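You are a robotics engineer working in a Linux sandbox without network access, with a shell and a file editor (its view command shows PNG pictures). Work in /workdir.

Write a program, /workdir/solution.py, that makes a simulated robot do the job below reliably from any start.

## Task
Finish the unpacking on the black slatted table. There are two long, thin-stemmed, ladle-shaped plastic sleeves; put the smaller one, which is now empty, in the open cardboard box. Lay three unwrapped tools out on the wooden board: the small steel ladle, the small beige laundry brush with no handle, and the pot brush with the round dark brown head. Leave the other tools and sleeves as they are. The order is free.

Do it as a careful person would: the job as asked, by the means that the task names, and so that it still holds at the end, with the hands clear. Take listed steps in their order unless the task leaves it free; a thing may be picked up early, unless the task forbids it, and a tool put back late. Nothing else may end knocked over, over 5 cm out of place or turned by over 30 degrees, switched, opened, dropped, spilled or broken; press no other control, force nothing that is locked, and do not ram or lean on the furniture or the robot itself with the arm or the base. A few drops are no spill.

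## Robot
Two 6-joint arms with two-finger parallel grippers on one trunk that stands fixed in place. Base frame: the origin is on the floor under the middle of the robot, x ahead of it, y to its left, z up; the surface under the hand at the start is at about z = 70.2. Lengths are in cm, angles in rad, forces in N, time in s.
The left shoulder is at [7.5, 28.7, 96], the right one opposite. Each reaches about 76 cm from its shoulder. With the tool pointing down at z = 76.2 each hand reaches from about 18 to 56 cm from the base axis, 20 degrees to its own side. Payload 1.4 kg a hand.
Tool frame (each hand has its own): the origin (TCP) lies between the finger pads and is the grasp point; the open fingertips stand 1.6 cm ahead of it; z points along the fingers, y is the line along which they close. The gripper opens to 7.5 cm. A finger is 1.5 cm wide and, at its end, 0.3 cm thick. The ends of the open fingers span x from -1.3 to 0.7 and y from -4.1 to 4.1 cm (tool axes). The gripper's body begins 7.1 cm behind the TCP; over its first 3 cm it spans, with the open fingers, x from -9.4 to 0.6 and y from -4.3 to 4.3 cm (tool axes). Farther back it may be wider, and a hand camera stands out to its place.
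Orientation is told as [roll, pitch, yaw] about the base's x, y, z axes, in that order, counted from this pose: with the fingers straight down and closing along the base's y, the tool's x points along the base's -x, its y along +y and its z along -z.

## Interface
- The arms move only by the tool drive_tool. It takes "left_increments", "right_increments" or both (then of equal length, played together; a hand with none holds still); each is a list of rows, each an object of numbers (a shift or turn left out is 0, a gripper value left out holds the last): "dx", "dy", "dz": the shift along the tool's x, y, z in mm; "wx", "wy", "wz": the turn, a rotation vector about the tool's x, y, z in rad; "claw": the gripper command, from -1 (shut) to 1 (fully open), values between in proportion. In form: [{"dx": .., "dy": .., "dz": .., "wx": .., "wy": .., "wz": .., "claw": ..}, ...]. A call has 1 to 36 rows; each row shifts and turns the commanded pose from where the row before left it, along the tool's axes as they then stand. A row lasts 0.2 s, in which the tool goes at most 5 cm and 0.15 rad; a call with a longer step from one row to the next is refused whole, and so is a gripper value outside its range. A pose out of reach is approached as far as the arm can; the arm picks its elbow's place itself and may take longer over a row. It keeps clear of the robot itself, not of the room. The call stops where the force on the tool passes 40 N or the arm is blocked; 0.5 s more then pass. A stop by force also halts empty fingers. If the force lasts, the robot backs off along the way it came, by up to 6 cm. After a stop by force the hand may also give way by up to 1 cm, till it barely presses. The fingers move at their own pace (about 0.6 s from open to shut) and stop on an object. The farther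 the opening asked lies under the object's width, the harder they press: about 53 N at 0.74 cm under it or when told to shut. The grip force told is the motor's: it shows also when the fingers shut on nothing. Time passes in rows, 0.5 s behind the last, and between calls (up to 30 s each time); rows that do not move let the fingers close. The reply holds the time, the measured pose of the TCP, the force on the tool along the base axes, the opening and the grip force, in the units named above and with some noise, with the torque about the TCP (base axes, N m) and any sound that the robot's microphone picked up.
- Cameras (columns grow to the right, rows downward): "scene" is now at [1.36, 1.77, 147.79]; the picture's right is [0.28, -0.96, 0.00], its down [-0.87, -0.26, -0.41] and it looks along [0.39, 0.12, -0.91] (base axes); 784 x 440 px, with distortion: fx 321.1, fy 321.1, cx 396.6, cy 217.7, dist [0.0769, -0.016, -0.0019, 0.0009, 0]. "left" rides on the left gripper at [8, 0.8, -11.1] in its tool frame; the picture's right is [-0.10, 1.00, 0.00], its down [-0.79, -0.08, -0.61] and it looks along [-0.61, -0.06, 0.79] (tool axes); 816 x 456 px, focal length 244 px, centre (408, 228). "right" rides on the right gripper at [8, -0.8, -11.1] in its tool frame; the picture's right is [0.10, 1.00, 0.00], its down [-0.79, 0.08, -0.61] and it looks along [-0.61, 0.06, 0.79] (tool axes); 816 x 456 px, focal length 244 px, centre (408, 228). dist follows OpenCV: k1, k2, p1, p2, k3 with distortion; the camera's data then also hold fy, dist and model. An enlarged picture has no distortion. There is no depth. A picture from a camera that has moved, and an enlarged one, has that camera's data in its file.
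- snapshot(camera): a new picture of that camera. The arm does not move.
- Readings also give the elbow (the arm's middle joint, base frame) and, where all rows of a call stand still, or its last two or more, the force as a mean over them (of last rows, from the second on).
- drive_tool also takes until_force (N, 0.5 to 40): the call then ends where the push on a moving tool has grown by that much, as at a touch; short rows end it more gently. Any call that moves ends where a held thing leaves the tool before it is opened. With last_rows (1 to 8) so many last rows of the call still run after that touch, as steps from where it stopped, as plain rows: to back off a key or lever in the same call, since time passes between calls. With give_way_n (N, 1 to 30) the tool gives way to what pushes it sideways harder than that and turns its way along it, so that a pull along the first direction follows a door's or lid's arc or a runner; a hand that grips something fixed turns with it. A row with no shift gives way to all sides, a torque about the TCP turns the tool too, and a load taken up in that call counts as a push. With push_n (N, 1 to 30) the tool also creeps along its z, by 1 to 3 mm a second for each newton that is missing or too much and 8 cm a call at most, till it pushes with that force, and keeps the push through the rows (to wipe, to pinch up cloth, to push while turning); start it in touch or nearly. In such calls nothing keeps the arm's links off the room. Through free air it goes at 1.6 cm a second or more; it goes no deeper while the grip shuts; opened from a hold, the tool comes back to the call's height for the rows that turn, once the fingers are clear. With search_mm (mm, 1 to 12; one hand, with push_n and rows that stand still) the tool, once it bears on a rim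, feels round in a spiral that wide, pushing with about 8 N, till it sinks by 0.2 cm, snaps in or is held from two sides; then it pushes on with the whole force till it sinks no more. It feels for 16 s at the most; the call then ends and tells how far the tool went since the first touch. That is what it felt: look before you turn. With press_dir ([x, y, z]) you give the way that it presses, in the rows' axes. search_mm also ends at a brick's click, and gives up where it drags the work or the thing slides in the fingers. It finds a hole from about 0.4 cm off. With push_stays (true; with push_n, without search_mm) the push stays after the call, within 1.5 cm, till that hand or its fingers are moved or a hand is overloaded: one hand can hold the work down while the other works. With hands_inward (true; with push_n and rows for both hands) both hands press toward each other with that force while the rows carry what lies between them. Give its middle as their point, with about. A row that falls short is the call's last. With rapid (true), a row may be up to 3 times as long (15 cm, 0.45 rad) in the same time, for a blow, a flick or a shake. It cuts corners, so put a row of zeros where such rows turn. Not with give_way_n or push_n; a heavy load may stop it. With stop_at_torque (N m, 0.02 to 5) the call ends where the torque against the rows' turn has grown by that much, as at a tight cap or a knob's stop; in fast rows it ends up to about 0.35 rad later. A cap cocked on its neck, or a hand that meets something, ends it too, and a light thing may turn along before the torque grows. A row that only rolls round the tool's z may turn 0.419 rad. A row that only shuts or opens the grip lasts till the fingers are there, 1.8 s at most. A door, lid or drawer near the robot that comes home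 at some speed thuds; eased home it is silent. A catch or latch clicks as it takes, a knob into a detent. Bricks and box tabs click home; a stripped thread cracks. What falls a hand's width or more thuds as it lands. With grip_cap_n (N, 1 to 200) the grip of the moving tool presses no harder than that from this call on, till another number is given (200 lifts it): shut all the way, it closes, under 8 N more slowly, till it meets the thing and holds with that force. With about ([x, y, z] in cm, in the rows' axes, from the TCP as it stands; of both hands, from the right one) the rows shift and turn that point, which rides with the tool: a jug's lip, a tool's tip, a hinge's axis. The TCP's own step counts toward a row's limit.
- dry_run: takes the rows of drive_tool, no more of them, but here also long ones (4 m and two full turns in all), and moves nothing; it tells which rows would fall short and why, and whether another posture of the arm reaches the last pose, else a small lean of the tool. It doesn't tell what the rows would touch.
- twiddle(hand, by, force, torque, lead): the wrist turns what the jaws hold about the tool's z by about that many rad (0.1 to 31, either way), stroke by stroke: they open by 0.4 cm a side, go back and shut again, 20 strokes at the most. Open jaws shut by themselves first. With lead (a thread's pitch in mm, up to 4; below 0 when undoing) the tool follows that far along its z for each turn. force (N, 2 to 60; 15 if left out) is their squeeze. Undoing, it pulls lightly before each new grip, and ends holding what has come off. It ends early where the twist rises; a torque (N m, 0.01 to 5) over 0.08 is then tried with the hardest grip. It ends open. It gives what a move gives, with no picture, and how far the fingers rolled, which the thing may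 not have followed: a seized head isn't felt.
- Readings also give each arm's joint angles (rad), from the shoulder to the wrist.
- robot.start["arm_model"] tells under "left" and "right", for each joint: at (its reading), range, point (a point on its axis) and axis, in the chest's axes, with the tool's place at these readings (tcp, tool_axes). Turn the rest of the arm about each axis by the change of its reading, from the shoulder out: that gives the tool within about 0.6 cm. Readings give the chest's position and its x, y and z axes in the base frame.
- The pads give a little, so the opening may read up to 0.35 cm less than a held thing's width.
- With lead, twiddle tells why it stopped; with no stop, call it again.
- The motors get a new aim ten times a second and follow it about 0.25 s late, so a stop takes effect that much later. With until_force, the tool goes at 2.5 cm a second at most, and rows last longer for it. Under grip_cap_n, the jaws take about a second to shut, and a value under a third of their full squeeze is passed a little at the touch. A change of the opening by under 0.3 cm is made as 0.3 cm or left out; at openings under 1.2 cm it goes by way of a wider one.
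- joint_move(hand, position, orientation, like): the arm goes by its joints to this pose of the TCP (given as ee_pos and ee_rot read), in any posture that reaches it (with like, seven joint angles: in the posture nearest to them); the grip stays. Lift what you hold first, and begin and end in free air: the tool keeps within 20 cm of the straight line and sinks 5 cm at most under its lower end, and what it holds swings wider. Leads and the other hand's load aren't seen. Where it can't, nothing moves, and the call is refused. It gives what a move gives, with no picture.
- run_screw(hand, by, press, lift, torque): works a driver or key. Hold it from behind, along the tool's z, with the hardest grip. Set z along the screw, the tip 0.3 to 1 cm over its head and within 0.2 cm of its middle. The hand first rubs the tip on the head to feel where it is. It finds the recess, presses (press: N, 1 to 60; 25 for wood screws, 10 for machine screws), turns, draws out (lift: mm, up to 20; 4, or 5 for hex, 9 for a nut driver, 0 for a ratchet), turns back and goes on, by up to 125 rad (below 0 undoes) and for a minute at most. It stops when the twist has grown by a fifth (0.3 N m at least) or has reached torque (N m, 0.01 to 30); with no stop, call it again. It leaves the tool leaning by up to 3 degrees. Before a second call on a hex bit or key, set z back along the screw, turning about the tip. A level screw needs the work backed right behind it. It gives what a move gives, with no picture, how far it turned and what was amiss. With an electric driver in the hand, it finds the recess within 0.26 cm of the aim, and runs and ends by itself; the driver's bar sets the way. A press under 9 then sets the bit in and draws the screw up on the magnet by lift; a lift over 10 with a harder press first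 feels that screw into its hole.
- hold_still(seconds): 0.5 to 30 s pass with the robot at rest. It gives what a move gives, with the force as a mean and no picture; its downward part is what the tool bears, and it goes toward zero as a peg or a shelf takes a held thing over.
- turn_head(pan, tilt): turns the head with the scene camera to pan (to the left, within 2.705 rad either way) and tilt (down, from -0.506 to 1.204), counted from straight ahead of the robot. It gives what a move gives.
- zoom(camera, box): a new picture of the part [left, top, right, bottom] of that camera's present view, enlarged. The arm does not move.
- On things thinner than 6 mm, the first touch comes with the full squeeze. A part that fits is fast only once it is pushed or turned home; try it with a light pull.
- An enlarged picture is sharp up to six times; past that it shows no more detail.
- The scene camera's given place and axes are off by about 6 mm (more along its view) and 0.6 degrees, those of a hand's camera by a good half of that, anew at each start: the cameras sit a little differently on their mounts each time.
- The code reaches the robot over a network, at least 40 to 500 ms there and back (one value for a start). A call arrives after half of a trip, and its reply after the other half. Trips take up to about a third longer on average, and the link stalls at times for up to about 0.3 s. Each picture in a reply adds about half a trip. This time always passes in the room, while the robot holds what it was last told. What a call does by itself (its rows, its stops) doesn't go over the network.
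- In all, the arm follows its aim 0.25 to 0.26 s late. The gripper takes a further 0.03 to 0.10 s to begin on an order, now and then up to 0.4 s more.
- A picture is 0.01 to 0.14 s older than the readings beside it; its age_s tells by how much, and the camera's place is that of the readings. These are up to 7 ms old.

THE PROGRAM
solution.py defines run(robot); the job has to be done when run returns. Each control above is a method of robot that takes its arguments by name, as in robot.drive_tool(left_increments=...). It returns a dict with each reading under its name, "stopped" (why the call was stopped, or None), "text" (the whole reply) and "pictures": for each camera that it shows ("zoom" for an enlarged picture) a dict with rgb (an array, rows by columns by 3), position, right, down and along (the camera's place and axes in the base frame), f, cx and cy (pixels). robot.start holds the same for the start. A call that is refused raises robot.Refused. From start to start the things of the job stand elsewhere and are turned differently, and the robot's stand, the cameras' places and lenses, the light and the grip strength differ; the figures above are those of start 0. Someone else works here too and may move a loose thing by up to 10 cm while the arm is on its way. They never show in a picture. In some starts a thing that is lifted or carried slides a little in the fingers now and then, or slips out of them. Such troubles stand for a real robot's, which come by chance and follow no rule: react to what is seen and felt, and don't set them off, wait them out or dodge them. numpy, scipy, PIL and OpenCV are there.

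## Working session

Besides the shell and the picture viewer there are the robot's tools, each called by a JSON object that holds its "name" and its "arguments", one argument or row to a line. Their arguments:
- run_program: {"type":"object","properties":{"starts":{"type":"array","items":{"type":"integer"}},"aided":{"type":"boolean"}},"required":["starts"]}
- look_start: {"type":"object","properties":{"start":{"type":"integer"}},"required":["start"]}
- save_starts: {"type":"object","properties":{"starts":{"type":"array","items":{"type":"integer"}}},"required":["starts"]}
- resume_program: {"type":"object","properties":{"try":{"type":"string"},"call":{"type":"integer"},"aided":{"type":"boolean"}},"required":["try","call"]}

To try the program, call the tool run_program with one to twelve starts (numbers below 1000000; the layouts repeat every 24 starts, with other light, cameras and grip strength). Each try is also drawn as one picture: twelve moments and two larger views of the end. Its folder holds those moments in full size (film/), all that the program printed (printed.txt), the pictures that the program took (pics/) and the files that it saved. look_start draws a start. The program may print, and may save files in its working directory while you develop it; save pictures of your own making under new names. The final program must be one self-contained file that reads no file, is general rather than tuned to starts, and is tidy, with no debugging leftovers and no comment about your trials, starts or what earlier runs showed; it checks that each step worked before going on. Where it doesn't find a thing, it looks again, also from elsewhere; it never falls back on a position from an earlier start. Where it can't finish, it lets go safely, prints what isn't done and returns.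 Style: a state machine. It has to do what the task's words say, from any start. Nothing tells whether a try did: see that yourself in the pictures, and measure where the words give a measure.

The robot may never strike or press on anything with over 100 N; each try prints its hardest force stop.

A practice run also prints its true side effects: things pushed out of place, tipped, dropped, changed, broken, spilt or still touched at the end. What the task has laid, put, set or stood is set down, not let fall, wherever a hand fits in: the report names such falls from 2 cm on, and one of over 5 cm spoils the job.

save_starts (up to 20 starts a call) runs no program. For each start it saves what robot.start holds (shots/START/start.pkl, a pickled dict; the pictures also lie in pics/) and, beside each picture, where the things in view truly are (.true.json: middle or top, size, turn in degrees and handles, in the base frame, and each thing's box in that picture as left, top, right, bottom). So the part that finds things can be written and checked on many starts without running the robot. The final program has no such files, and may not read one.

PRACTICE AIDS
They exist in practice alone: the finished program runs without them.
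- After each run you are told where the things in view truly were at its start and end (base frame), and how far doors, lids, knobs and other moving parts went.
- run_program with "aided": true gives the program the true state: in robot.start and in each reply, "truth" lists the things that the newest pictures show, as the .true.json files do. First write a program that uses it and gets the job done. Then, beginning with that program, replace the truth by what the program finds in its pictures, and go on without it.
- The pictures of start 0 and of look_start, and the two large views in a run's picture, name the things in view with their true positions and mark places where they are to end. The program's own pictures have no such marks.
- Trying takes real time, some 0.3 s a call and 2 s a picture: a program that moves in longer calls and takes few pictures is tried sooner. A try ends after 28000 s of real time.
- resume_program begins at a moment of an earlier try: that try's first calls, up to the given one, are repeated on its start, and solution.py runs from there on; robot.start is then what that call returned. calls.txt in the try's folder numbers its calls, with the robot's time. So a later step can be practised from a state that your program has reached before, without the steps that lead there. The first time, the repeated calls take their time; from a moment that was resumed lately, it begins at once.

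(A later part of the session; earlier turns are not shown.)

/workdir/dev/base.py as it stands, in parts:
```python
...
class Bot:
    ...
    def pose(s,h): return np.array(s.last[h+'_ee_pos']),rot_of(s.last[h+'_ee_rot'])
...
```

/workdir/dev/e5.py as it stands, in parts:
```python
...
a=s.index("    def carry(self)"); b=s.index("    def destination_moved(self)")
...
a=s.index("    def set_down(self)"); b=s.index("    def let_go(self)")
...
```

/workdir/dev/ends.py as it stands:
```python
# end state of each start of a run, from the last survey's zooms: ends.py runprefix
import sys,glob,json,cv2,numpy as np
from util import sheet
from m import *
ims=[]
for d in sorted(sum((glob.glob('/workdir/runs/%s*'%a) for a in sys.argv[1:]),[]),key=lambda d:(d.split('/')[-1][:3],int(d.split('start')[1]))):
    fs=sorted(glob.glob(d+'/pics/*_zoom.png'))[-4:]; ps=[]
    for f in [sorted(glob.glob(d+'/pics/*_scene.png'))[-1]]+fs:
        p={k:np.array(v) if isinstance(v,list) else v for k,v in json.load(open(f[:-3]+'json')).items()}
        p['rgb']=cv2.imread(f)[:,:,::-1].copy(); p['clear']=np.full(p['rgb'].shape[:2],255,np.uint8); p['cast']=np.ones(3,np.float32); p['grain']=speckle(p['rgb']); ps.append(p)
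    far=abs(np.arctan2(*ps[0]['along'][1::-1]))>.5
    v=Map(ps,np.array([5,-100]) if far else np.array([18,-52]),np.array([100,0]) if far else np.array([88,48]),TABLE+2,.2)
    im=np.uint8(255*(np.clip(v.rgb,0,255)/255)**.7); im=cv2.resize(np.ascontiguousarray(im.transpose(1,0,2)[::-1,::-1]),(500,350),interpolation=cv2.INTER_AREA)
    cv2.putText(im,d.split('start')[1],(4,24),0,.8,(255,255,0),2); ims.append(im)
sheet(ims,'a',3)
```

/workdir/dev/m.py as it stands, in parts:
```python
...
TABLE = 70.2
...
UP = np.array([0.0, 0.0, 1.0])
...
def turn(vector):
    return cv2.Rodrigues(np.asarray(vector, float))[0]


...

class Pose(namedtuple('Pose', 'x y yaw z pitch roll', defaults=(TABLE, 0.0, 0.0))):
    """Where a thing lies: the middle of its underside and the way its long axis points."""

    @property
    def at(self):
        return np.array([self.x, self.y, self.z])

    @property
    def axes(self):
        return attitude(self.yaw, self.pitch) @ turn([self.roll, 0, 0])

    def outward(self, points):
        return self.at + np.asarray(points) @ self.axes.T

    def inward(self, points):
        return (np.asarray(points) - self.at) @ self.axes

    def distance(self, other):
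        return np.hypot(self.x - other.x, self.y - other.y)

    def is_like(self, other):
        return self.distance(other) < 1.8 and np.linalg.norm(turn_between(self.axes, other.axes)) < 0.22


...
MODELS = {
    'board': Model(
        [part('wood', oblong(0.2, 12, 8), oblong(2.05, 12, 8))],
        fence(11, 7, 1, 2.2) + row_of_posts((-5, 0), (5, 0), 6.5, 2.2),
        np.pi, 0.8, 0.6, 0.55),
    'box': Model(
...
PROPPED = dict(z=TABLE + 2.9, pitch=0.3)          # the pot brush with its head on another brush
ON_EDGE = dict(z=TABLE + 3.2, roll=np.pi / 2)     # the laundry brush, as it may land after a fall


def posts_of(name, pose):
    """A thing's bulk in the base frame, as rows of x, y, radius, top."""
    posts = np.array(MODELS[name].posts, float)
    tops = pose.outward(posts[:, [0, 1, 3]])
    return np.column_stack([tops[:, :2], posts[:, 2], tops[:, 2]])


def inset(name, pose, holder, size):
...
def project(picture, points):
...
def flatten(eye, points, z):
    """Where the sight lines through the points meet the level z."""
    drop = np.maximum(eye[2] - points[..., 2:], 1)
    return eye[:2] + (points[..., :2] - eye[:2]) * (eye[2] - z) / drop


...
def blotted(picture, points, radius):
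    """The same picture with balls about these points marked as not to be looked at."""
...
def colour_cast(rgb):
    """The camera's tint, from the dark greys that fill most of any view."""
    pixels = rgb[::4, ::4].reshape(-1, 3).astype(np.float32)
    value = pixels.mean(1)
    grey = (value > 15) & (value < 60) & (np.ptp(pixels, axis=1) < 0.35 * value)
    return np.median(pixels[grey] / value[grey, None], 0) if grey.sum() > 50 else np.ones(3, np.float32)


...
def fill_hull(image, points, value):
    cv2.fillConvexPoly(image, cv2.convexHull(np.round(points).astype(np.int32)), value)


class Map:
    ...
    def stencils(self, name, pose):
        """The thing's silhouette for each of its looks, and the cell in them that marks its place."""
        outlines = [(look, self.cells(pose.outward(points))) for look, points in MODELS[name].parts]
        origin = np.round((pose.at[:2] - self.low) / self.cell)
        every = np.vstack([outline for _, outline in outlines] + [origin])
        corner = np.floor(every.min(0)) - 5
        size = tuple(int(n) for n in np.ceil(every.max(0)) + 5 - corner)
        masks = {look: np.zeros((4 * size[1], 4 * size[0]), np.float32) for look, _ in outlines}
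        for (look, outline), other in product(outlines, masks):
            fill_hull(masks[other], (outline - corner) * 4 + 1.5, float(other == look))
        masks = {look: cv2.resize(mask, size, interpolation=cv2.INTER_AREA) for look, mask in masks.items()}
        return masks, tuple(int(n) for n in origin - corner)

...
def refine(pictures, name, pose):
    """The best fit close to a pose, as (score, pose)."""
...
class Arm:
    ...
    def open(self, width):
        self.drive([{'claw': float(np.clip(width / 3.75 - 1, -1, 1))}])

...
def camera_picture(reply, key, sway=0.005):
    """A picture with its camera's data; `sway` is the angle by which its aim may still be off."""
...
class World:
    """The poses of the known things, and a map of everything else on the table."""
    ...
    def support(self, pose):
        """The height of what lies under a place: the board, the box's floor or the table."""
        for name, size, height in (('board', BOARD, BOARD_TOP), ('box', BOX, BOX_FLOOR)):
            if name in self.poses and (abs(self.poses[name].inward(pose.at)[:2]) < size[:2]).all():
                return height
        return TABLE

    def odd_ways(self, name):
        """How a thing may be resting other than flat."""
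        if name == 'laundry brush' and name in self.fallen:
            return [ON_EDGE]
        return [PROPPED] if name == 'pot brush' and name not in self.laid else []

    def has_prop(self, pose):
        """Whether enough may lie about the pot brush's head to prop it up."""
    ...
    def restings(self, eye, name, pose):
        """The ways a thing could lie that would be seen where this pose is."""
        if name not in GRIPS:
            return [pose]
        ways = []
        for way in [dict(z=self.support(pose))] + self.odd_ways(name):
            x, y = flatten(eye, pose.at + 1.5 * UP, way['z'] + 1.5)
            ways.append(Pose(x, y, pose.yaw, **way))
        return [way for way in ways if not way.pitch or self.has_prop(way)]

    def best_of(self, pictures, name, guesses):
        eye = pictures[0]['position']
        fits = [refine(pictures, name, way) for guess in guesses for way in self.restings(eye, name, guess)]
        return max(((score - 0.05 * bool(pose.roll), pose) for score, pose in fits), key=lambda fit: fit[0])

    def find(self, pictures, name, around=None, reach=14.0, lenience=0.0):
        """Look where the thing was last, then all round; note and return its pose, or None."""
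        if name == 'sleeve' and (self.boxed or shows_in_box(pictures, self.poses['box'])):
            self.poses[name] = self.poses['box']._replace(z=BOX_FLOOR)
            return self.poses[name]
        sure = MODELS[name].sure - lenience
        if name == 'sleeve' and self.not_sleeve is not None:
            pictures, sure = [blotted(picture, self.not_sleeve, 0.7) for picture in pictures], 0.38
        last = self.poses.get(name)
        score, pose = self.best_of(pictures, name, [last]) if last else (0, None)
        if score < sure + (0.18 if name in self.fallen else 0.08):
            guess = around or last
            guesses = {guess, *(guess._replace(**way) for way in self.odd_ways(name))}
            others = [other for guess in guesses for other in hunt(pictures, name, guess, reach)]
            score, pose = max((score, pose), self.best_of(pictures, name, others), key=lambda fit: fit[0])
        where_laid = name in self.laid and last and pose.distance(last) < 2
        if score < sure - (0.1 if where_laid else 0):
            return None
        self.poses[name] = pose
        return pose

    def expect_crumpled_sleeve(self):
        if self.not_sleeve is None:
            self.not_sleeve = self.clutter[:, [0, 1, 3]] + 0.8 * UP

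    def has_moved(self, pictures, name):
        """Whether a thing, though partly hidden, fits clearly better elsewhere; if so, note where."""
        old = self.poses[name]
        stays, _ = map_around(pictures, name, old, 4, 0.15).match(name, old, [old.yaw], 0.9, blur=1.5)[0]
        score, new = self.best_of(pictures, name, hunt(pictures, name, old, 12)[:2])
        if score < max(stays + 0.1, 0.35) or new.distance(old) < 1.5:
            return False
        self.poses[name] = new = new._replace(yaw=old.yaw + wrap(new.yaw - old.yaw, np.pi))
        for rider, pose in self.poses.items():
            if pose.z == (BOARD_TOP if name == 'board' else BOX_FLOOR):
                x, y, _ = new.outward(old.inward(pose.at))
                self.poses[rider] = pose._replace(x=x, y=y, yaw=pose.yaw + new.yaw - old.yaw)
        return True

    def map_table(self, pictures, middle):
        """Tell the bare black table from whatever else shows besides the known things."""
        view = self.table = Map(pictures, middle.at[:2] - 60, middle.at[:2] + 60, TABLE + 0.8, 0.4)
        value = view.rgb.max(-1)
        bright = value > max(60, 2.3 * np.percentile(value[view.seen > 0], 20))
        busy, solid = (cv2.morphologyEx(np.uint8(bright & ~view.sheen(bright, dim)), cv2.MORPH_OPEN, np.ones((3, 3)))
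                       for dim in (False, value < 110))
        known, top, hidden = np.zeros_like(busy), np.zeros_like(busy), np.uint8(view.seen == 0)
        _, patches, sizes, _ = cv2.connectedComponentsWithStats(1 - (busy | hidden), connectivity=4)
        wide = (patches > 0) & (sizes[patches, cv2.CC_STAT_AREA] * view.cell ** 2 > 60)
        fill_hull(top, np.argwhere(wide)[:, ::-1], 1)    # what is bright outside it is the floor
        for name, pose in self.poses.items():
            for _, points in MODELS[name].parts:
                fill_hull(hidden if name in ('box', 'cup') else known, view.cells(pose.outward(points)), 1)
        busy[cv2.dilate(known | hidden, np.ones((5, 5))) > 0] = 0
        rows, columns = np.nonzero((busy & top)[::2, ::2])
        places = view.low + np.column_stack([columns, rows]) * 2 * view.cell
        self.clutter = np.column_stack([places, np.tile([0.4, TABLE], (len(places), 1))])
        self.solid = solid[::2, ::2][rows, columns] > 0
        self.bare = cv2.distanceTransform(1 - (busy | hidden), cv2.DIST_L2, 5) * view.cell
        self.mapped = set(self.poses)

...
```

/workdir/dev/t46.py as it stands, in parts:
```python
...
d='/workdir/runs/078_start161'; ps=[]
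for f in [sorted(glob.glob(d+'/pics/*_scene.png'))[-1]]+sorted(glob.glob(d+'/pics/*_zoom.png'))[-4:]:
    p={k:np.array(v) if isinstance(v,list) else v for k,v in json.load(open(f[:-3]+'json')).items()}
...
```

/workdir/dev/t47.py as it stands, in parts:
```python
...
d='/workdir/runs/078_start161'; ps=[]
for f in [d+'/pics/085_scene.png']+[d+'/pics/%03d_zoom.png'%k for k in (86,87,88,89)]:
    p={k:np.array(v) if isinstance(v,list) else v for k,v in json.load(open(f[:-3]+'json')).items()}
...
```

```bash
cd /workdir/dev; for i in 1 2 3 4 5; do cp m$i.py bak89_m$i.py; done; grep -n "def camera_picture" -A12 m3.py; cat > e29.py <<'E'
def sub(f,a,b):
    s=open(f).read(); assert s.count(a)==1,(f,a,s.count(a)); open(f,'w').write(s.replace(a,b))
sub('m1.py',"""class Pose(namedtuple('Pose', 'x y yaw z pitch roll', defaults=(TABLE, 0.0, 0.0))):
    \"\"\"Where a thing lies: the middle of its underside and the way its long axis points.\"\"\"""",
"""class Pose(namedtuple('Pose', 'x y yaw z pitch roll bend', defaults=(TABLE, 0.0, 0.0, 0.0))):
    \"\"\"Where a thing lies: the middle of its underside, the way its long axis points, and how far it is bent.\"\"\"""")
sub('m1.py',"""as it may land after a fall
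""","""as it may land after a fall
BENT = [dict(z=TABLE, bend=bend) for bend in (-0.7, -0.35, 0.35, 0.7)]    # the sleeve, once it has been pinched
NECK = np.array([-3.8, 0, 0])                     # where it bends


def parts_of(name, pose):
    \"\"\"A thing's pieces as it lies; a bend turns the first of them, the sleeve's bag, about the neck.\"\"\"
    (look, points), *rest = MODELS[name].parts
    return [(look, NECK + (points - NECK) @ turn(pose.bend * UP).T), *rest]
""")
sub('m2.py',"for look, points in MODELS[name].parts]\n        origin","for look, points in parts_of(name, pose)]\n        origin")
sub('m4.py',"""            return [ON_EDGE]
""","""            return [ON_EDGE]
        if name == 'sleeve' and self.not_sleeve is not None:
            return BENT
""")
sub('m4.py',"for _, points in MODELS[name].parts:\n                fill_hull(hidden","for _, points in parts_of(name, pose):\n                fill_hull(hidden")
E
python e29.py && cat m1.py m2.py m3.py m4.py m5.py > m.py; grep -n "Pose(\*" m.py | grep -v "\[:2\]"; grep -n "class Head" -A50 m3.py
```

```text
221:def camera_picture(reply, key, sway=0.005):
222-    """A picture with its camera's data; `sway` is the angle by which its aim may still be off."""
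223-    picture = dict(reply['pictures'][key], sway=sway)
224-    picture.update({k: np.array(picture[k], float) for k in ('position', 'right', 'down', 'along')})
225-    picture['clear'] = np.full(picture['rgb'].shape[:2], 255, np.uint8)
226-    picture['grain'] = speckle(picture['rgb'])
227-    return picture
228-
229-
230-class Head:
231-    """The scene camera and the offset of its mount."""
232-
233-    TILT = 1.0
492:        return np.r_[edge_misfits(picture, Pose(*values), edges, search), (values - guess[:5]) / spread]
499:            pose = Pose(*least_squares(misfits, pose[:5], x_scale=spread).x)
820:        return pictures, {name: Pose(*place) for name, place in zip(poses, values[18:].reshape(2, 3))}
1033:        yield hold_frame(name, Pose(*place), hold._replace(lean=lean), drag)
1176:        return [(-costs[k], Pose(*places[k])) for k in np.argsort(costs)]
1198:        best, midway = None, Pose(*path[2])
230:class Head:
231-    """The scene camera and the offset of its mount."""
232-
233-    TILT = 1.0
234-
235-    def __init__(self, robot):
236-        self.robot = robot
237-        self.offset = np.zeros(6)    # shift and turn, along the picture's right, down and view
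238-        self.pan, self.wide = 0.0, None
239-
240-    def face(self, pan):
241-        self.pan = float(pan)
242-        self.robot.turn_head(pan=self.pan, tilt=self.TILT)
243-
244-    def raw_overview(self):
245-        self.wide = camera_picture(self.robot.snapshot(camera='scene'), 'scene')
246-        self.wide['cast'] = colour_cast(self.wide['rgb'])
247-        return self.wide
248-
249-    def raw_close_up(self, point):
250-        size = np.array(self.wide['rgb'].shape[1::-1])
251-        box = size * 0.88 * self.wide['f'] / size[0]
252-        corner = np.clip(project(self.wide, point) - box / 2, 0, size - box)
253-        reply = self.robot.zoom(camera='scene', box=[int(n) for n in (*corner, *corner + box)])
254-        return {**camera_picture(reply, 'zoom'), 'cast': self.wide['cast']}
255-
256-    def corrected(self, picture):
257-        axes = np.column_stack([self.wide[k] for k in ('right', 'down', 'along')])
258-        return reposed(picture, picture['position'], turn(axes @ self.offset[3:]), axes @ self.offset[:3])
259-
260-    def close_up(self, point):
261-        return self.corrected(self.raw_close_up(point))
262-
263-    def pictures(self):
264-        """The whole view, and the reachable part of it enlarged."""
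265-        overview = self.corrected(self.raw_overview())
266-        tiles = [turn([0, 0, self.pan]) @ [x, y, TABLE] for x in (70, 36) for y in (23, -19)]
267-        return [overview] + [self.close_up(point) for point in tiles]
268-
269-
270-def calibrate(head, arms, poses, shots):
271-    """Find the offsets of the head camera and the hands that make all their pictures agree.
272-
273-    `poses` holds the board and the box; each shot is (owner, name, raw picture, arm reading, pose
274-    as first seen in it). Returns the poses that go with the offsets.
275-    """
276-    spread = np.r_[0.35, 0.35, 0.7, [0.007] * 3, np.tile([0.3, 0.3, 0.3, 0.05, 0.05, 0.05], 2), [30.0] * 6]
277-    start = np.r_[np.zeros(6), np.tile([0, 0, -0.35, 0, 0, 0], 2), np.ravel([p[:3] for p in poses.values()])]
278-
279-    def adopt(values):
280-        head.offset = values[:6]
```

```bash
cd /workdir/dev; cat > t29.py <<'E'
import json,cv2,numpy as np,time,m
d='../runs/089_start203/pics/'
def load(k,cast=None):
    p=json.load(open(d+k+'.json')); p['rgb']=cv2.imread(d+k+'.png')[...,::-1].copy()
    p=m.camera_picture({'pictures':{'a':p}},'a',0.04); p['cast']=m.colour_cast(p['rgb']) if cast is None else cast; return p
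def head(n):
    w=load('%03d_scene'%n); return [w]+[load('%03d_zoom'%(n+i),w['cast']) for i in range(1,5)]
W=m.World(); W.poses['box']=m.Pose(32.2,18,np.radians(80)); W.poses['board']=m.Pose(40,-28,0)
mid=m.Pose(52,-5,0); P=head(117); W.find(P,'sleeve',mid,55); print(W.poses['sleeve']); W.map_table(P,mid); W.expect_crumpled_sleeve(); first=W.poses['sleeve']
B=m.BENT; ims=[]
for bent in ([],B):
    m.BENT=bent; W.poses['sleeve']=first; print('bent',len(bent))
    for k in [143,'152_right','155_right','162_left','169_right','174_right','181_left','188_right','192_right','199_left','203_left','210_right','214_right',216]:
        P=head(k) if isinstance(k,int) else [load(k)]
        t=time.time(); r=W.find(P,'sleeve',lenience=.12); t=time.time()-t
        s=r and m.refine([m.blotted(p,W.not_sleeve,.7) for p in P],'sleeve',r)[0]
        print(k,r and '%.1f %.1f yaw %.0f bend %.2f grip %s score %.2f  %.1fs'%(r.x,r.y,np.degrees(r.yaw),r.bend,r.outward([-2,0,0])[:2].round(1),s,t))
        if r and k in (143,'152_right','155_right','162_left'):
            p=P[0] if len(P)==1 else max(P[1:],key=lambda p:-np.linalg.norm(m.project(p,r.at)-np.array(p['rgb'].shape[1::-1])/2)); im=p['rgb'][...,::-1].copy()
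            for _,pts in m.parts_of('sleeve',r): cv2.polylines(im,[cv2.convexHull(m.project(p,r.outward(pts)).astype(np.int32))],True,(0,0,255),1)
            cv2.circle(im,m.project(p,r.outward([-2,0,.8])).astype(int).tolist(),3,(255,0,0),-1)
            ims.append(cv2.resize(im,(816,456)))
cv2.imwrite('../pics/a.png',np.hstack([np.vstack(ims[:4]),np.vstack(ims[4:])]))
E
python t29.py
```

```text
Pose(x=np.float64(60.45000000000001), y=np.float64(-2.75), yaw=np.float64(0.07009341496011334), z=70.2, pitch=0.0, roll=0.0, bend=0.0)
bent 0
143 61.7 -3.0 yaw 16 bend 0.00 grip [59.8 -3.6] score 0.57  0.2s
152_right 59.1 -5.0 yaw 6 bend 0.00 grip [57.1 -5.2] score 0.42  1.3s
155_right 62.2 -9.7 yaw -20 bend 0.00 grip [60.3 -9. ] score 0.47  1.2s
162_left 60.5 -3.3 yaw 18 bend 0.00 grip [58.6 -3.9] score 0.55  1.3s
169_right 62.6 -10.1 yaw -19 bend 0.00 grip [60.7 -9.4] score 0.43  1.3s
174_right 62.3 -9.8 yaw -20 bend 0.00 grip [60.4 -9.1] score 0.47  0.2s
181_left 60.5 -3.3 yaw 18 bend 0.00 grip [58.6 -3.9] score 0.52  1.3s
188_right 62.6 -9.9 yaw -20 bend 0.00 grip [60.8 -9.2] score 0.42  1.2s
192_right 61.9 -9.7 yaw -20 bend 0.00 grip [60.1 -9. ] score 0.48  0.2s
199_left 60.5 -3.3 yaw 18 bend 0.00 grip [58.6 -3.9] score 0.51  1.3s
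203_left 60.6 -2.8 yaw 20 bend 0.00 grip [58.7 -3.5] score 0.56  0.2s
210_right 62.4 -9.9 yaw -19 bend 0.00 grip [60.6 -9.2] score 0.42  1.2s
214_right 62.2 -9.8 yaw -20 bend 0.00 grip [60.4 -9.1] score 0.47  0.2s
216 61.7 -3.1 yaw 16 bend 0.00 grip [59.8 -3.6] score 0.57  1.6s
bent 4
143 61.5 -3.0 yaw 7 bend 0.35 grip [59.5 -3.2] score 0.74  1.1s
152_right 61.2 -4.8 yaw 6 bend 0.35 grip [59.2 -5. ] score 0.52  0.8s
155_right 60.4 -4.7 yaw 6 bend 0.70 grip [58.4 -4.9] score 0.54  0.8s
162_left 60.3 -3.2 yaw 7 bend 0.35 grip [58.3 -3.5] score 0.59  0.8s
169_right 61.2 -5.0 yaw 6 bend 0.35 grip [59.2 -5.2] score 0.50  0.8s
174_right 60.4 -4.7 yaw 6 bend 0.70 grip [58.4 -4.9] score 0.55  0.8s
181_left 60.2 -3.4 yaw 6 bend 0.35 grip [58.2 -3.6] score 0.58  0.9s
188_right 61.1 -4.9 yaw 6 bend 0.35 grip [59.1 -5.1] score 0.50  0.9s
192_right 60.0 -4.8 yaw 6 bend 0.70 grip [58. -5.] score 0.56  0.9s
199_left 60.2 -3.3 yaw 7 bend 0.35 grip [58.2 -3.5] score 0.58  0.9s
203_left 60.5 -3.0 yaw 8 bend 0.35 grip [58.5 -3.2] score 0.59  0.9s
210_right 61.2 -4.8 yaw 6 bend 0.35 grip [59.2 -5. ] score 0.51  0.8s
214_right 60.4 -4.8 yaw 6 bend 0.35 grip [58.4 -5. ] score 0.52  0.8s
216 61.4 -3.0 yaw 7 bend 0.35 grip [59.4 -3.2] score 0.74  1.1s
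```

View /workdir/pics/a.png

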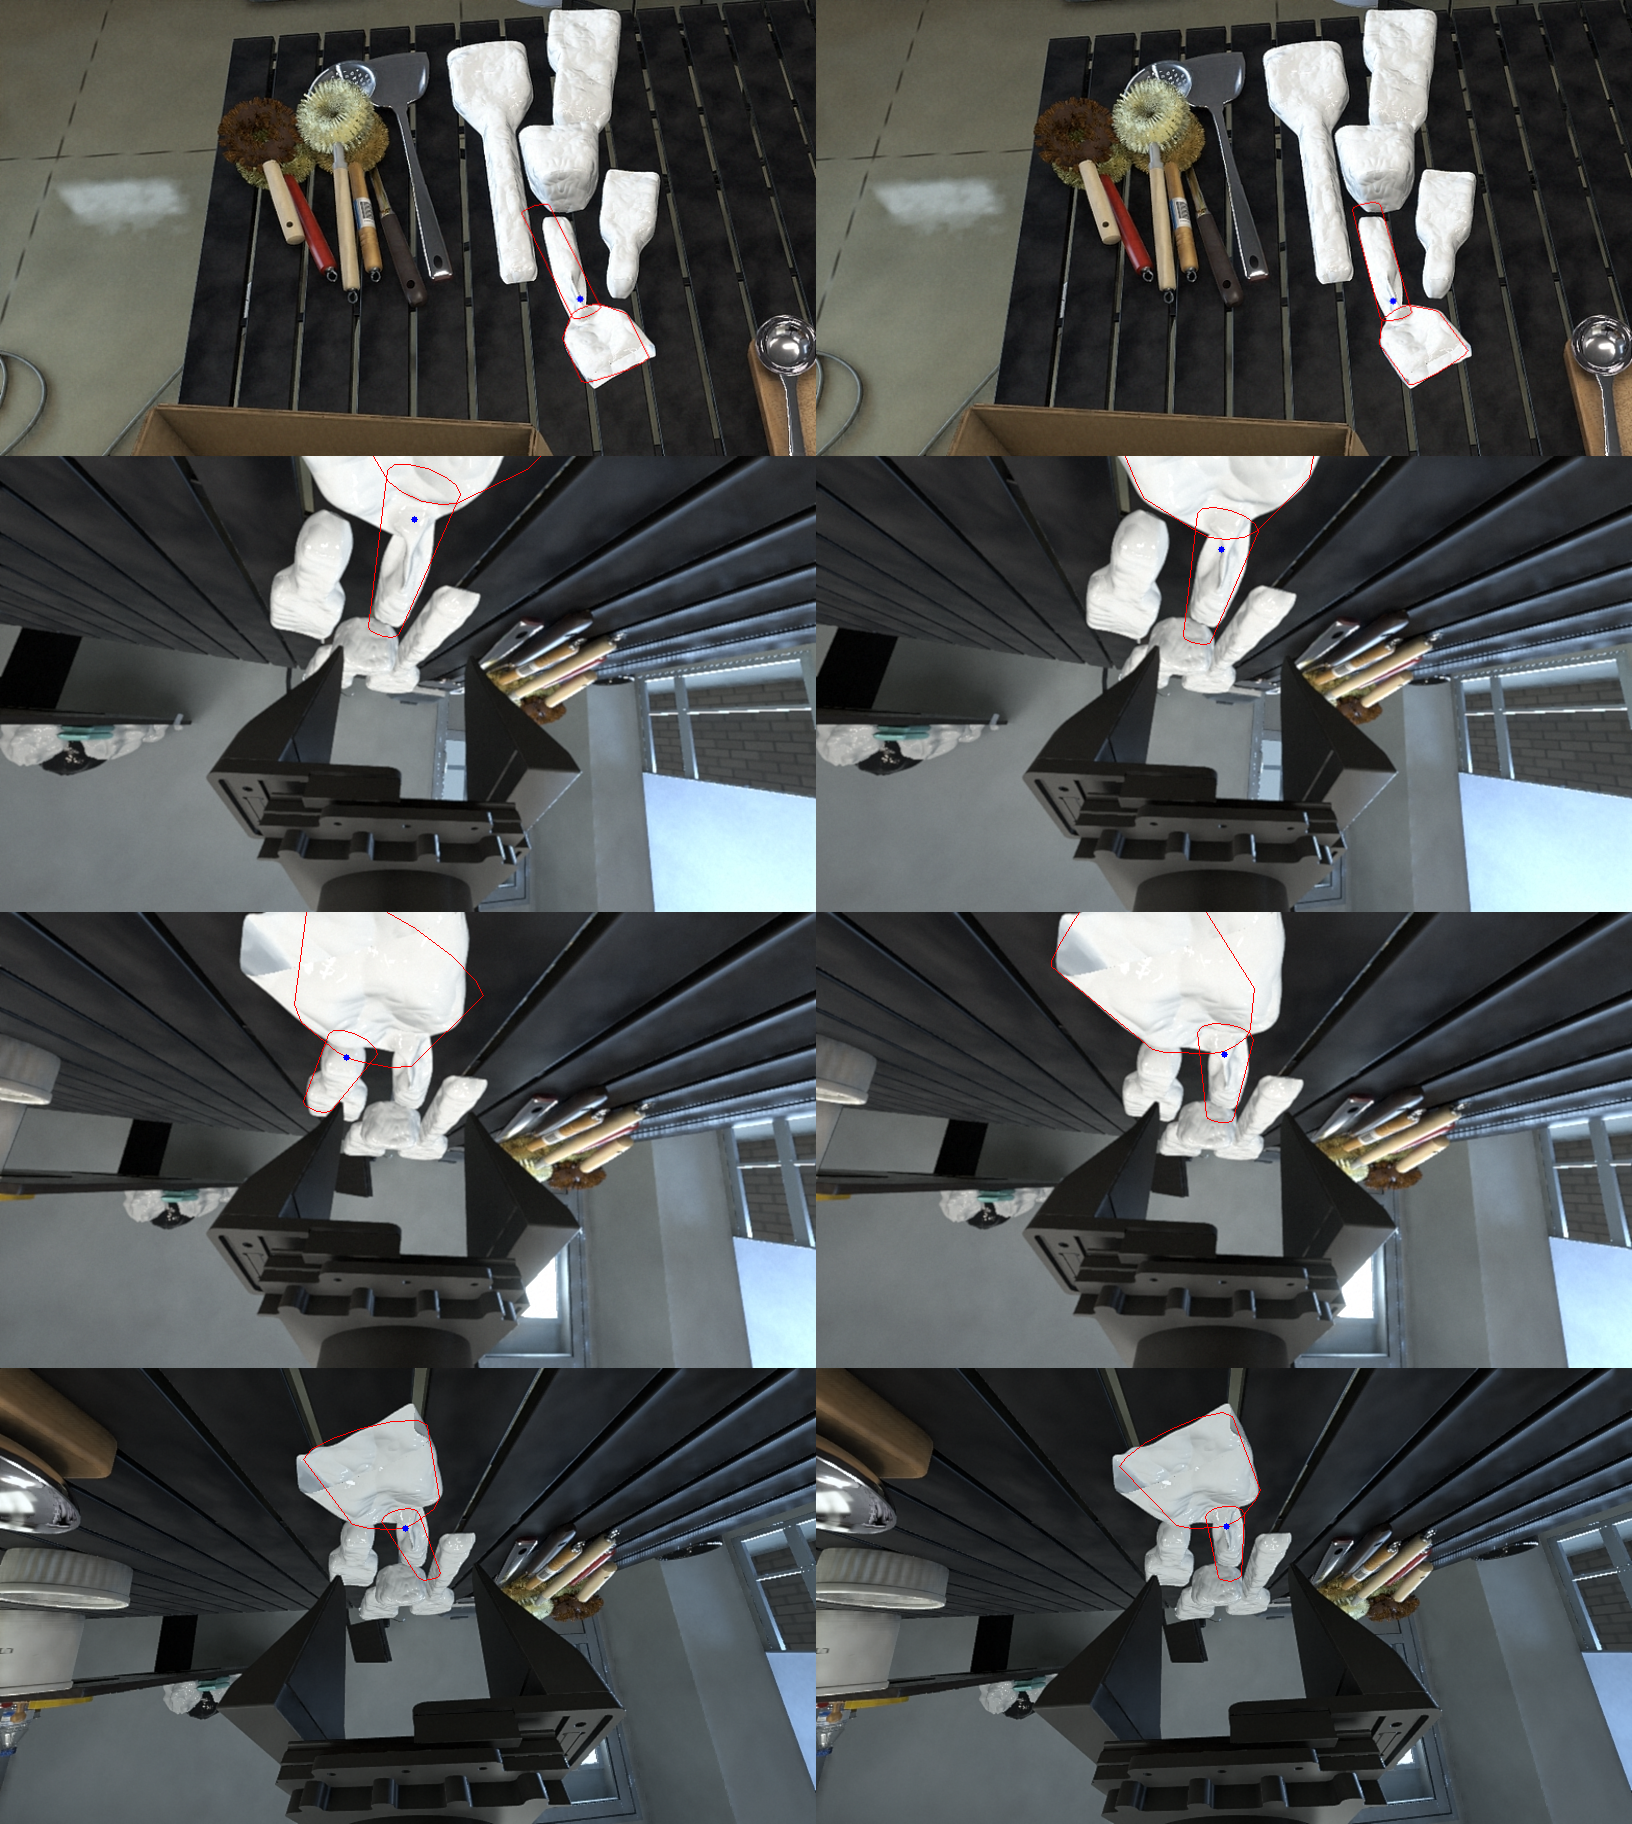

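```bash
cd /workdir/dev; cat > t29b.py <<'E'
import json,cv2,numpy as np,time,m,sys,glob,os
cv2.setNumThreads(1)
sib=m.shows_in_box
for s in sys.argv[1:]:
    d='../runs/089_start%s/pics/'%s
    def load(k,cast=None):
        p=json.load(open(d+k+'.json')); p['rgb']=cv2.imread(d+k+'.png')[...,::-1].copy()
        p=m.camera_picture({'pictures':{'a':p}},'a'); p['cast']=m.colour_cast(p['rgb']) if cast is None else cast; return p
    def head(n):
        w=load('%03d_scene'%n); return [w]+[load('%03d_zoom'%(n+i),w['cast']) for i in range(1,5)]
    ns=[n for n in sorted(int(os.path.basename(f)[:3]) for f in glob.glob(d+'*_scene.png')) if all(os.path.exists(d+'%03d_zoom.png'%(n+i)) for i in range(1,5))]
    W=m.World(); mid=m.Pose(52,-5,0); m.shows_in_box=sib; B=m.BENT
    P=head(ns[0])
    for n in m.MODELS: W.find(P,n,mid,55)
    W.map_table(P,mid); W.expect_crumpled_sleeve(); first=W.poses['sleeve']; P=head(ns[-1])
    print(s,'in box',sib(P,W.poses['box'])); m.shows_in_box=lambda *a:False
    b0=W.best_of; sc=[]
    def bo(*a): r=b0(*a); sc.append(r); return r
    W.best_of=bo
    for bent in ([],B):
        m.BENT=bent; W.poses['sleeve']=first; sc.clear(); t=time.time(); r=W.find(P,'sleeve',mid,55)
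        print('  ',len(bent),bool(r),[(round(a,2),np.round(b,1).tolist()) for a,b in sc[-1:]],'%.0fs'%(time.time()-t),flush=True)
E
(timeout 200 python t29b.py 195 196 201 > /tmp/a.txt 2>&1 &  timeout 200 python t29b.py 202 205 210 > /tmp/b.txt 2>&1; wait); cat /tmp/a.txt /tmp/b.txt
```

```text
195 in box True
   0 True [(0.67, [31.3, 15.3, 1.7, 70.8, 0.0, 0.0, 0.0])] 3s
   4 True [(0.67, [31.3, 15.3, 1.7, 70.8, 0.0, 0.0, 0.0])] 33s
196 in box True
   0 True [(0.45, [40.1, 15.4, 0.2, 70.8, 0.0, 0.0, 0.0])] 3s
   4 True [(0.5, [39.7, 14.2, 0.4, 70.2, 0.0, 0.0, -0.7])] 34s
201 in box True
   0 True [(0.6, [30.1, 17.3, -1.6, 70.8, 0.0, 0.0, 0.0])] 3s
   4 True [(0.61, [30.1, 17.3, -1.6, 70.8, 0.0, 0.0, 0.0])] 34s
202 in box True
   0 True [(0.55, [28.4, 20.3, -1.5, 70.8, 0.0, 0.0, 0.0])] 3s
   4 True [(0.59, [27.8, 21.5, -1.4, 70.2, 0.0, 0.0, -0.4])] 33s
205 in box True
   0 True [(0.57, [37.3, 13.2, 0.2, 70.8, 0.0, 0.0, 0.0])] 3s
   4 True [(0.57, [37.3, 13.2, 0.2, 70.8, 0.0, 0.0, 0.0])] 35s
210 in box True
   0 True [(0.52, [29.0, 18.1, 2.3, 70.8, 0.0, 0.0, 0.0])] 3s
   4 True [(0.52, [29.0, 18.1, 2.3, 70.8, 0.0, 0.0, 0.0])] 37s
```

```bash
cd /workdir/dev; cat > e30.py <<'E'
def sub(f,a,b):
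    s=open(f).read(); assert s.count(a)==1,(f,a,s.count(a)); open(f,'w').write(s.replace(a,b))
sub('m1.py',"""BENT = [dict(z=TABLE, bend=bend) for bend in (-0.7, -0.35, 0.35, 0.7)]    # the sleeve, once it has been pinched
NECK = np.array([-3.8, 0, 0])                     # where it bends
""","""BENDS = (0.0, -0.35, 0.35, -0.7, 0.7)             # the sleeve, once it has been pinched
NECK = np.array([-3.8, 0, 0])                     # where it bends
""")
sub('m4.py',"""        if name == 'sleeve' and self.not_sleeve is not None:
            return BENT
""","")
sub('m4.py',"""        ways = []
        for way in [dict(z=self.support(pose))] + self.odd_ways(name):
            x, y = flatten(eye, pose.at + 1.5 * UP, way['z'] + 1.5)
            ways.append(Pose(x, y, pose.yaw, **way))
""","""        ways, bends = [], BENDS if self.is_crumpled(name) else [0.0]
        for way, bend in product([dict(z=self.support(pose))] + self.odd_ways(name), bends):
            x, y = flatten(eye, pose.at + 1.5 * UP, way['z'] + 1.5)
            ways.append(Pose(x, y, pose.yaw, bend=bend, **way))
""")
sub('m4.py',"""        if name == 'sleeve' and self.not_sleeve is not None:
            pictures""","""        if self.is_crumpled(name):
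            pictures""")
sub('m4.py',"""    def has_moved(self""","""    def is_crumpled(self, name):
        return name == 'sleeve' and self.not_sleeve is not None

    def has_moved(self""")
E
python e30.py && cat m1.py m2.py m3.py m4.py m5.py > m.py
sed -i 's/m\.BENT/m.BENDS/g; s/for bent in (\[\],B)/for bent in ([0.0],B)/' t29.py t29b.py
sed -i "s/    b0=W.best_of; sc=\[\]/    [m.fill_hull(p['clear'],m.project(p,W.poses['box'].outward(m.corners_of('box'))),0) for p in P]; b0=W.best_of; sc=[]/" t29b.py
(timeout 200 python t29b.py 195 196 201 197 198 199 > /tmp/a.txt 2>&1 &  timeout 200 python t29b.py 202 205 210 200 204 > /tmp/b.txt 2>&1; wait); cat /tmp/a.txt /tmp/b.txt; python t29.py | tail -15
```

```text
195 in box True
   1 False [(0.33, [56.6, -59.2, -1.9, 70.2, 0.0, 0.0, 0.0])] 3s
   5 False [(0.33, [56.6, -59.2, -1.9, 70.2, 0.0, 0.0, 0.0])] 8s
196 in box True
   1 True [(0.42, [22.7, 42.0, -1.6, 70.2, 0.0, 0.0, 0.0])] 3s
   5 True [(0.42, [22.7, 42.1, -1.6, 70.2, 0.0, 0.0, -0.4])] 7s
201 in box True
   1 False [(0.35, [57.2, -46.2, -1.9, 70.2, 0.0, 0.0, 0.0])] 3s
   5 False [(0.37, [30.7, 42.2, -0.0, 70.2, 0.0, 0.0, -0.4])] 8s
197 in box True
   1 False [(0.3, [52.6, 45.0, -0.2, 70.2, 0.0, 0.0, 0.0])] 3s
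   5 False [(0.3, [52.6, 45.0, -0.2, 70.2, 0.0, 0.0, 0.0])] 8s
198 in box True
   1 False [(0.35, [56.9, -57.8, -1.9, 70.2, 0.0, 0.0, 0.0])] 3s
   5 True [(0.38, [85.2, 32.1, -0.0, 70.2, 0.0, 0.0, -0.4])] 8s
202 in box True
   1 False [(0.31, [78.2, 40.2, 1.7, 70.2, 0.0, 0.0, 0.0])] 3s
   5 True [(0.42, [66.6, 41.1, -3.1, 70.2, 0.0, 0.0, 0.4])] 8s
205 in box True
   1 False [(0.34, [57.2, -53.3, -1.9, 70.2, 0.0, 0.0, 0.0])] 3s
   5 False [(0.34, [57.2, -53.3, -1.9, 70.2, 0.0, 0.0, 0.0])] 8s
210 in box True
   1 False [(0.29, [70.2, -42.8, 0.6, 70.2, 0.0, 0.0, 0.0])] 3s
   5 False [(0.29, [70.2, -42.8, 0.6, 70.2, 0.0, 0.0, 0.0])] 8s
200 in box True
   1 False [(0.35, [63.2, -52.7, -1.9, 70.2, 0.0, 0.0, 0.0])] 3s
   5 False [(0.36, [72.4, 37.1, -3.1, 70.2, 0.0, 0.0, 0.4])] 8s
204 in box True
   1 True [(0.4, [50.0, 31.3, -0.0, 70.2, 0.0, 0.0, 0.0])] 3s
   5 True [(0.42, [49.6, 31.2, 0.0, 70.2, 0.0, 0.0, -0.4])] 8s
bent 5
143 61.5 -3.0 yaw 7 bend 0.35 grip [59.5 -3.2] score 0.74  1.1s
152_right 61.2 -4.8 yaw 6 bend 0.35 grip [59.2 -5. ] score 0.52  0.8s
155_right 60.4 -4.7 yaw 6 bend 0.70 grip [58.4 -4.9] score 0.54  0.8s
162_left 60.3 -3.2 yaw 7 bend 0.35 grip [58.3 -3.5] score 0.59  0.8s
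169_right 61.2 -5.0 yaw 6 bend 0.35 grip [59.2 -5.2] score 0.50  0.8s
174_right 60.4 -4.7 yaw 6 bend 0.70 grip [58.4 -4.9] score 0.55  0.8s
181_left 60.2 -3.4 yaw 6 bend 0.35 grip [58.2 -3.6] score 0.58  0.8s
188_right 61.1 -4.9 yaw 6 bend 0.35 grip [59.1 -5.1] score 0.50  0.8s
192_right 60.0 -4.8 yaw 6 bend 0.70 grip [58. -5.] score 0.56  0.8s
199_left 60.2 -3.3 yaw 7 bend 0.35 grip [58.2 -3.5] score 0.58  0.9s
203_left 60.5 -3.0 yaw 8 bend 0.35 grip [58.5 -3.2] score 0.59  0.9s
210_right 61.2 -4.8 yaw 6 bend 0.35 grip [59.2 -5. ] score 0.51  0.9s
214_right 60.4 -4.8 yaw 6 bend 0.35 grip [58.4 -5. ] score 0.52  0.9s
216 61.4 -3.0 yaw 7 bend 0.35 grip [59.4 -3.2] score 0.74  1.1s
```

```bash
cd /workdir/dev; cp bak89_m4.py m4.py; cat > e31.py <<'E'
def sub(f,a,b):
    s=open(f).read(); assert s.count(a)==1,(f,a,s.count(a)); open(f,'w').write(s.replace(a,b))
sub('m4.py',"for _, points in MODELS[name].parts:\n                fill_hull(hidden","for _, points in parts_of(name, pose):\n                fill_hull(hidden")
sub('m4.py',"ways.append(Pose(x, y, pose.yaw, **way))","ways.append(Pose(x, y, pose.yaw, bend=pose.bend, **way))")
sub('m4.py',"""        sure = MODELS[name].sure - lenience
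""","""        sure, bends = MODELS[name].sure - lenience, [0.0]
""")
sub('m4.py',"""            pictures, sure = [blotted(picture, self.not_sleeve, 0.7) for picture in pictures], 0.38
""","""            pictures = [blotted(picture, self.not_sleeve, 0.7) for picture in pictures]
            sure, bends = 0.38, BENDS
""")
sub('m4.py',"self.best_of(pictures, name, [last]) if last","self.best_of(pictures, name, [last._replace(bend=b) for b in bends]) if last")
E
python e31.py && cat m1.py m2.py m3.py m4.py m5.py > m.py
(timeout 200 python t29b.py 198 202 201 > /tmp/a.txt 2>&1 & python t29.py | tail -15; wait); cat /tmp/a.txt; diff final89.py m.py; awk 'length>120' m.py; sh mk.sh
```

```text
bent 5
143 61.5 -3.0 yaw 7 bend 0.35 grip [59.5 -3.2] score 0.74  1.1s
152_right 61.2 -4.8 yaw 6 bend 0.35 grip [59.2 -5. ] score 0.52  0.8s
155_right 60.4 -4.7 yaw 6 bend 0.70 grip [58.4 -4.9] score 0.54  0.8s
162_left 60.3 -3.2 yaw 7 bend 0.35 grip [58.3 -3.5] score 0.59  0.9s
169_right 61.2 -5.0 yaw 6 bend 0.35 grip [59.2 -5.2] score 0.50  0.8s
174_right 60.4 -4.7 yaw 6 bend 0.70 grip [58.4 -4.9] score 0.55  0.9s
181_left 60.2 -3.4 yaw 6 bend 0.35 grip [58.2 -3.6] score 0.58  0.9s
188_right 61.1 -4.9 yaw 6 bend 0.35 grip [59.1 -5.1] score 0.50  0.8s
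192_right 60.0 -4.8 yaw 6 bend 0.70 grip [58. -5.] score 0.56  0.8s
199_left 60.2 -3.3 yaw 7 bend 0.35 grip [58.2 -3.5] score 0.58  0.9s
203_left 60.5 -3.0 yaw 8 bend 0.35 grip [58.5 -3.2] score 0.59  0.9s
210_right 61.2 -4.8 yaw 6 bend 0.35 grip [59.2 -5. ] score 0.51  0.8s
214_right 60.4 -4.8 yaw 6 bend 0.35 grip [58.4 -5. ] score 0.52  0.8s
216 61.4 -3.0 yaw 7 bend 0.35 grip [59.4 -3.2] score 0.74  1.1s
198 in box True
   1 False [(0.35, [56.9, -57.8, -1.9, 70.2, 0.0, 0.0, 0.0])] 3s
   5 False [(0.35, [56.9, -57.8, -1.9, 70.2, 0.0, 0.0, 0.0])] 4s
202 in box True
   1 False [(0.31, [78.2, 40.2, 1.7, 70.2, 0.0, 0.0, 0.0])] 3s
   5 False [(0.31, [78.2, 40.2, 1.7, 70.2, 0.0, 0.0, 0.0])] 4s
201 in box True
   1 False [(0.35, [57.2, -46.2, -1.9, 70.2, 0.0, 0.0, 0.0])] 3s
   5 False [(0.35, [57.2, -46.2, -1.9, 70.2, 0.0, 0.0, 0.0])] 4s
62,63c62,63
< class Pose(namedtuple('Pose', 'x y yaw z pitch roll', defaults=(TABLE, 0.0, 0.0))):
<     """Where a thing lies: the middle of its underside and the way its long axis points."""
---
> class Pose(namedtuple('Pose', 'x y yaw z pitch roll bend', defaults=(TABLE, 0.0, 0.0, 0.0))):
>     """Where a thing lies: the middle of its underside, the way its long axis points, and how far it is bent."""
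183a184,191
> BENDS = (0.0, -0.35, 0.35, -0.7, 0.7)             # the sleeve, once it has been pinched
> NECK = np.array([-3.8, 0, 0])                     # where it bends
> 
> 
> def parts_of(name, pose):
>     """A thing's pieces as it lies; a bend turns the first of them, the sleeve's bag, about the neck."""
>     (look, points), *rest = MODELS[name].parts
>     return [(look, NECK + (points - NECK) @ turn(pose.bend * UP).T), *rest]
337c345
<         outlines = [(look, self.cells(pose.outward(points))) for look, points in MODELS[name].parts]
---
>         outlines = [(look, self.cells(pose.outward(points))) for look, points in parts_of(name, pose)]
876c884
<             ways.append(Pose(x, y, pose.yaw, **way))
---
>             ways.append(Pose(x, y, pose.yaw, bend=pose.bend, **way))
889c897
<         sure = MODELS[name].sure - lenience
---
>         sure, bends = MODELS[name].sure - lenience, [0.0]
891c899,900
<             pictures, sure = [blotted(picture, self.not_sleeve, 0.7) for picture in pictures], 0.38
---
>             pictures = [blotted(picture, self.not_sleeve, 0.7) for picture in pictures]
>             sure, bends = 0.38, BENDS
893c902
<         score, pose = self.best_of(pictures, name, [last]) if last else (0, None)
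---
>         score, pose = self.best_of(pictures, name, [last._replace(bend=b) for b in bends]) if last else (0, None)
935c944
<             for _, points in MODELS[name].parts:
---
>             for _, points in parts_of(name, pose):
```

```bash
cd /workdir/dev; python ends.py 089
```

```text
(no output)
```

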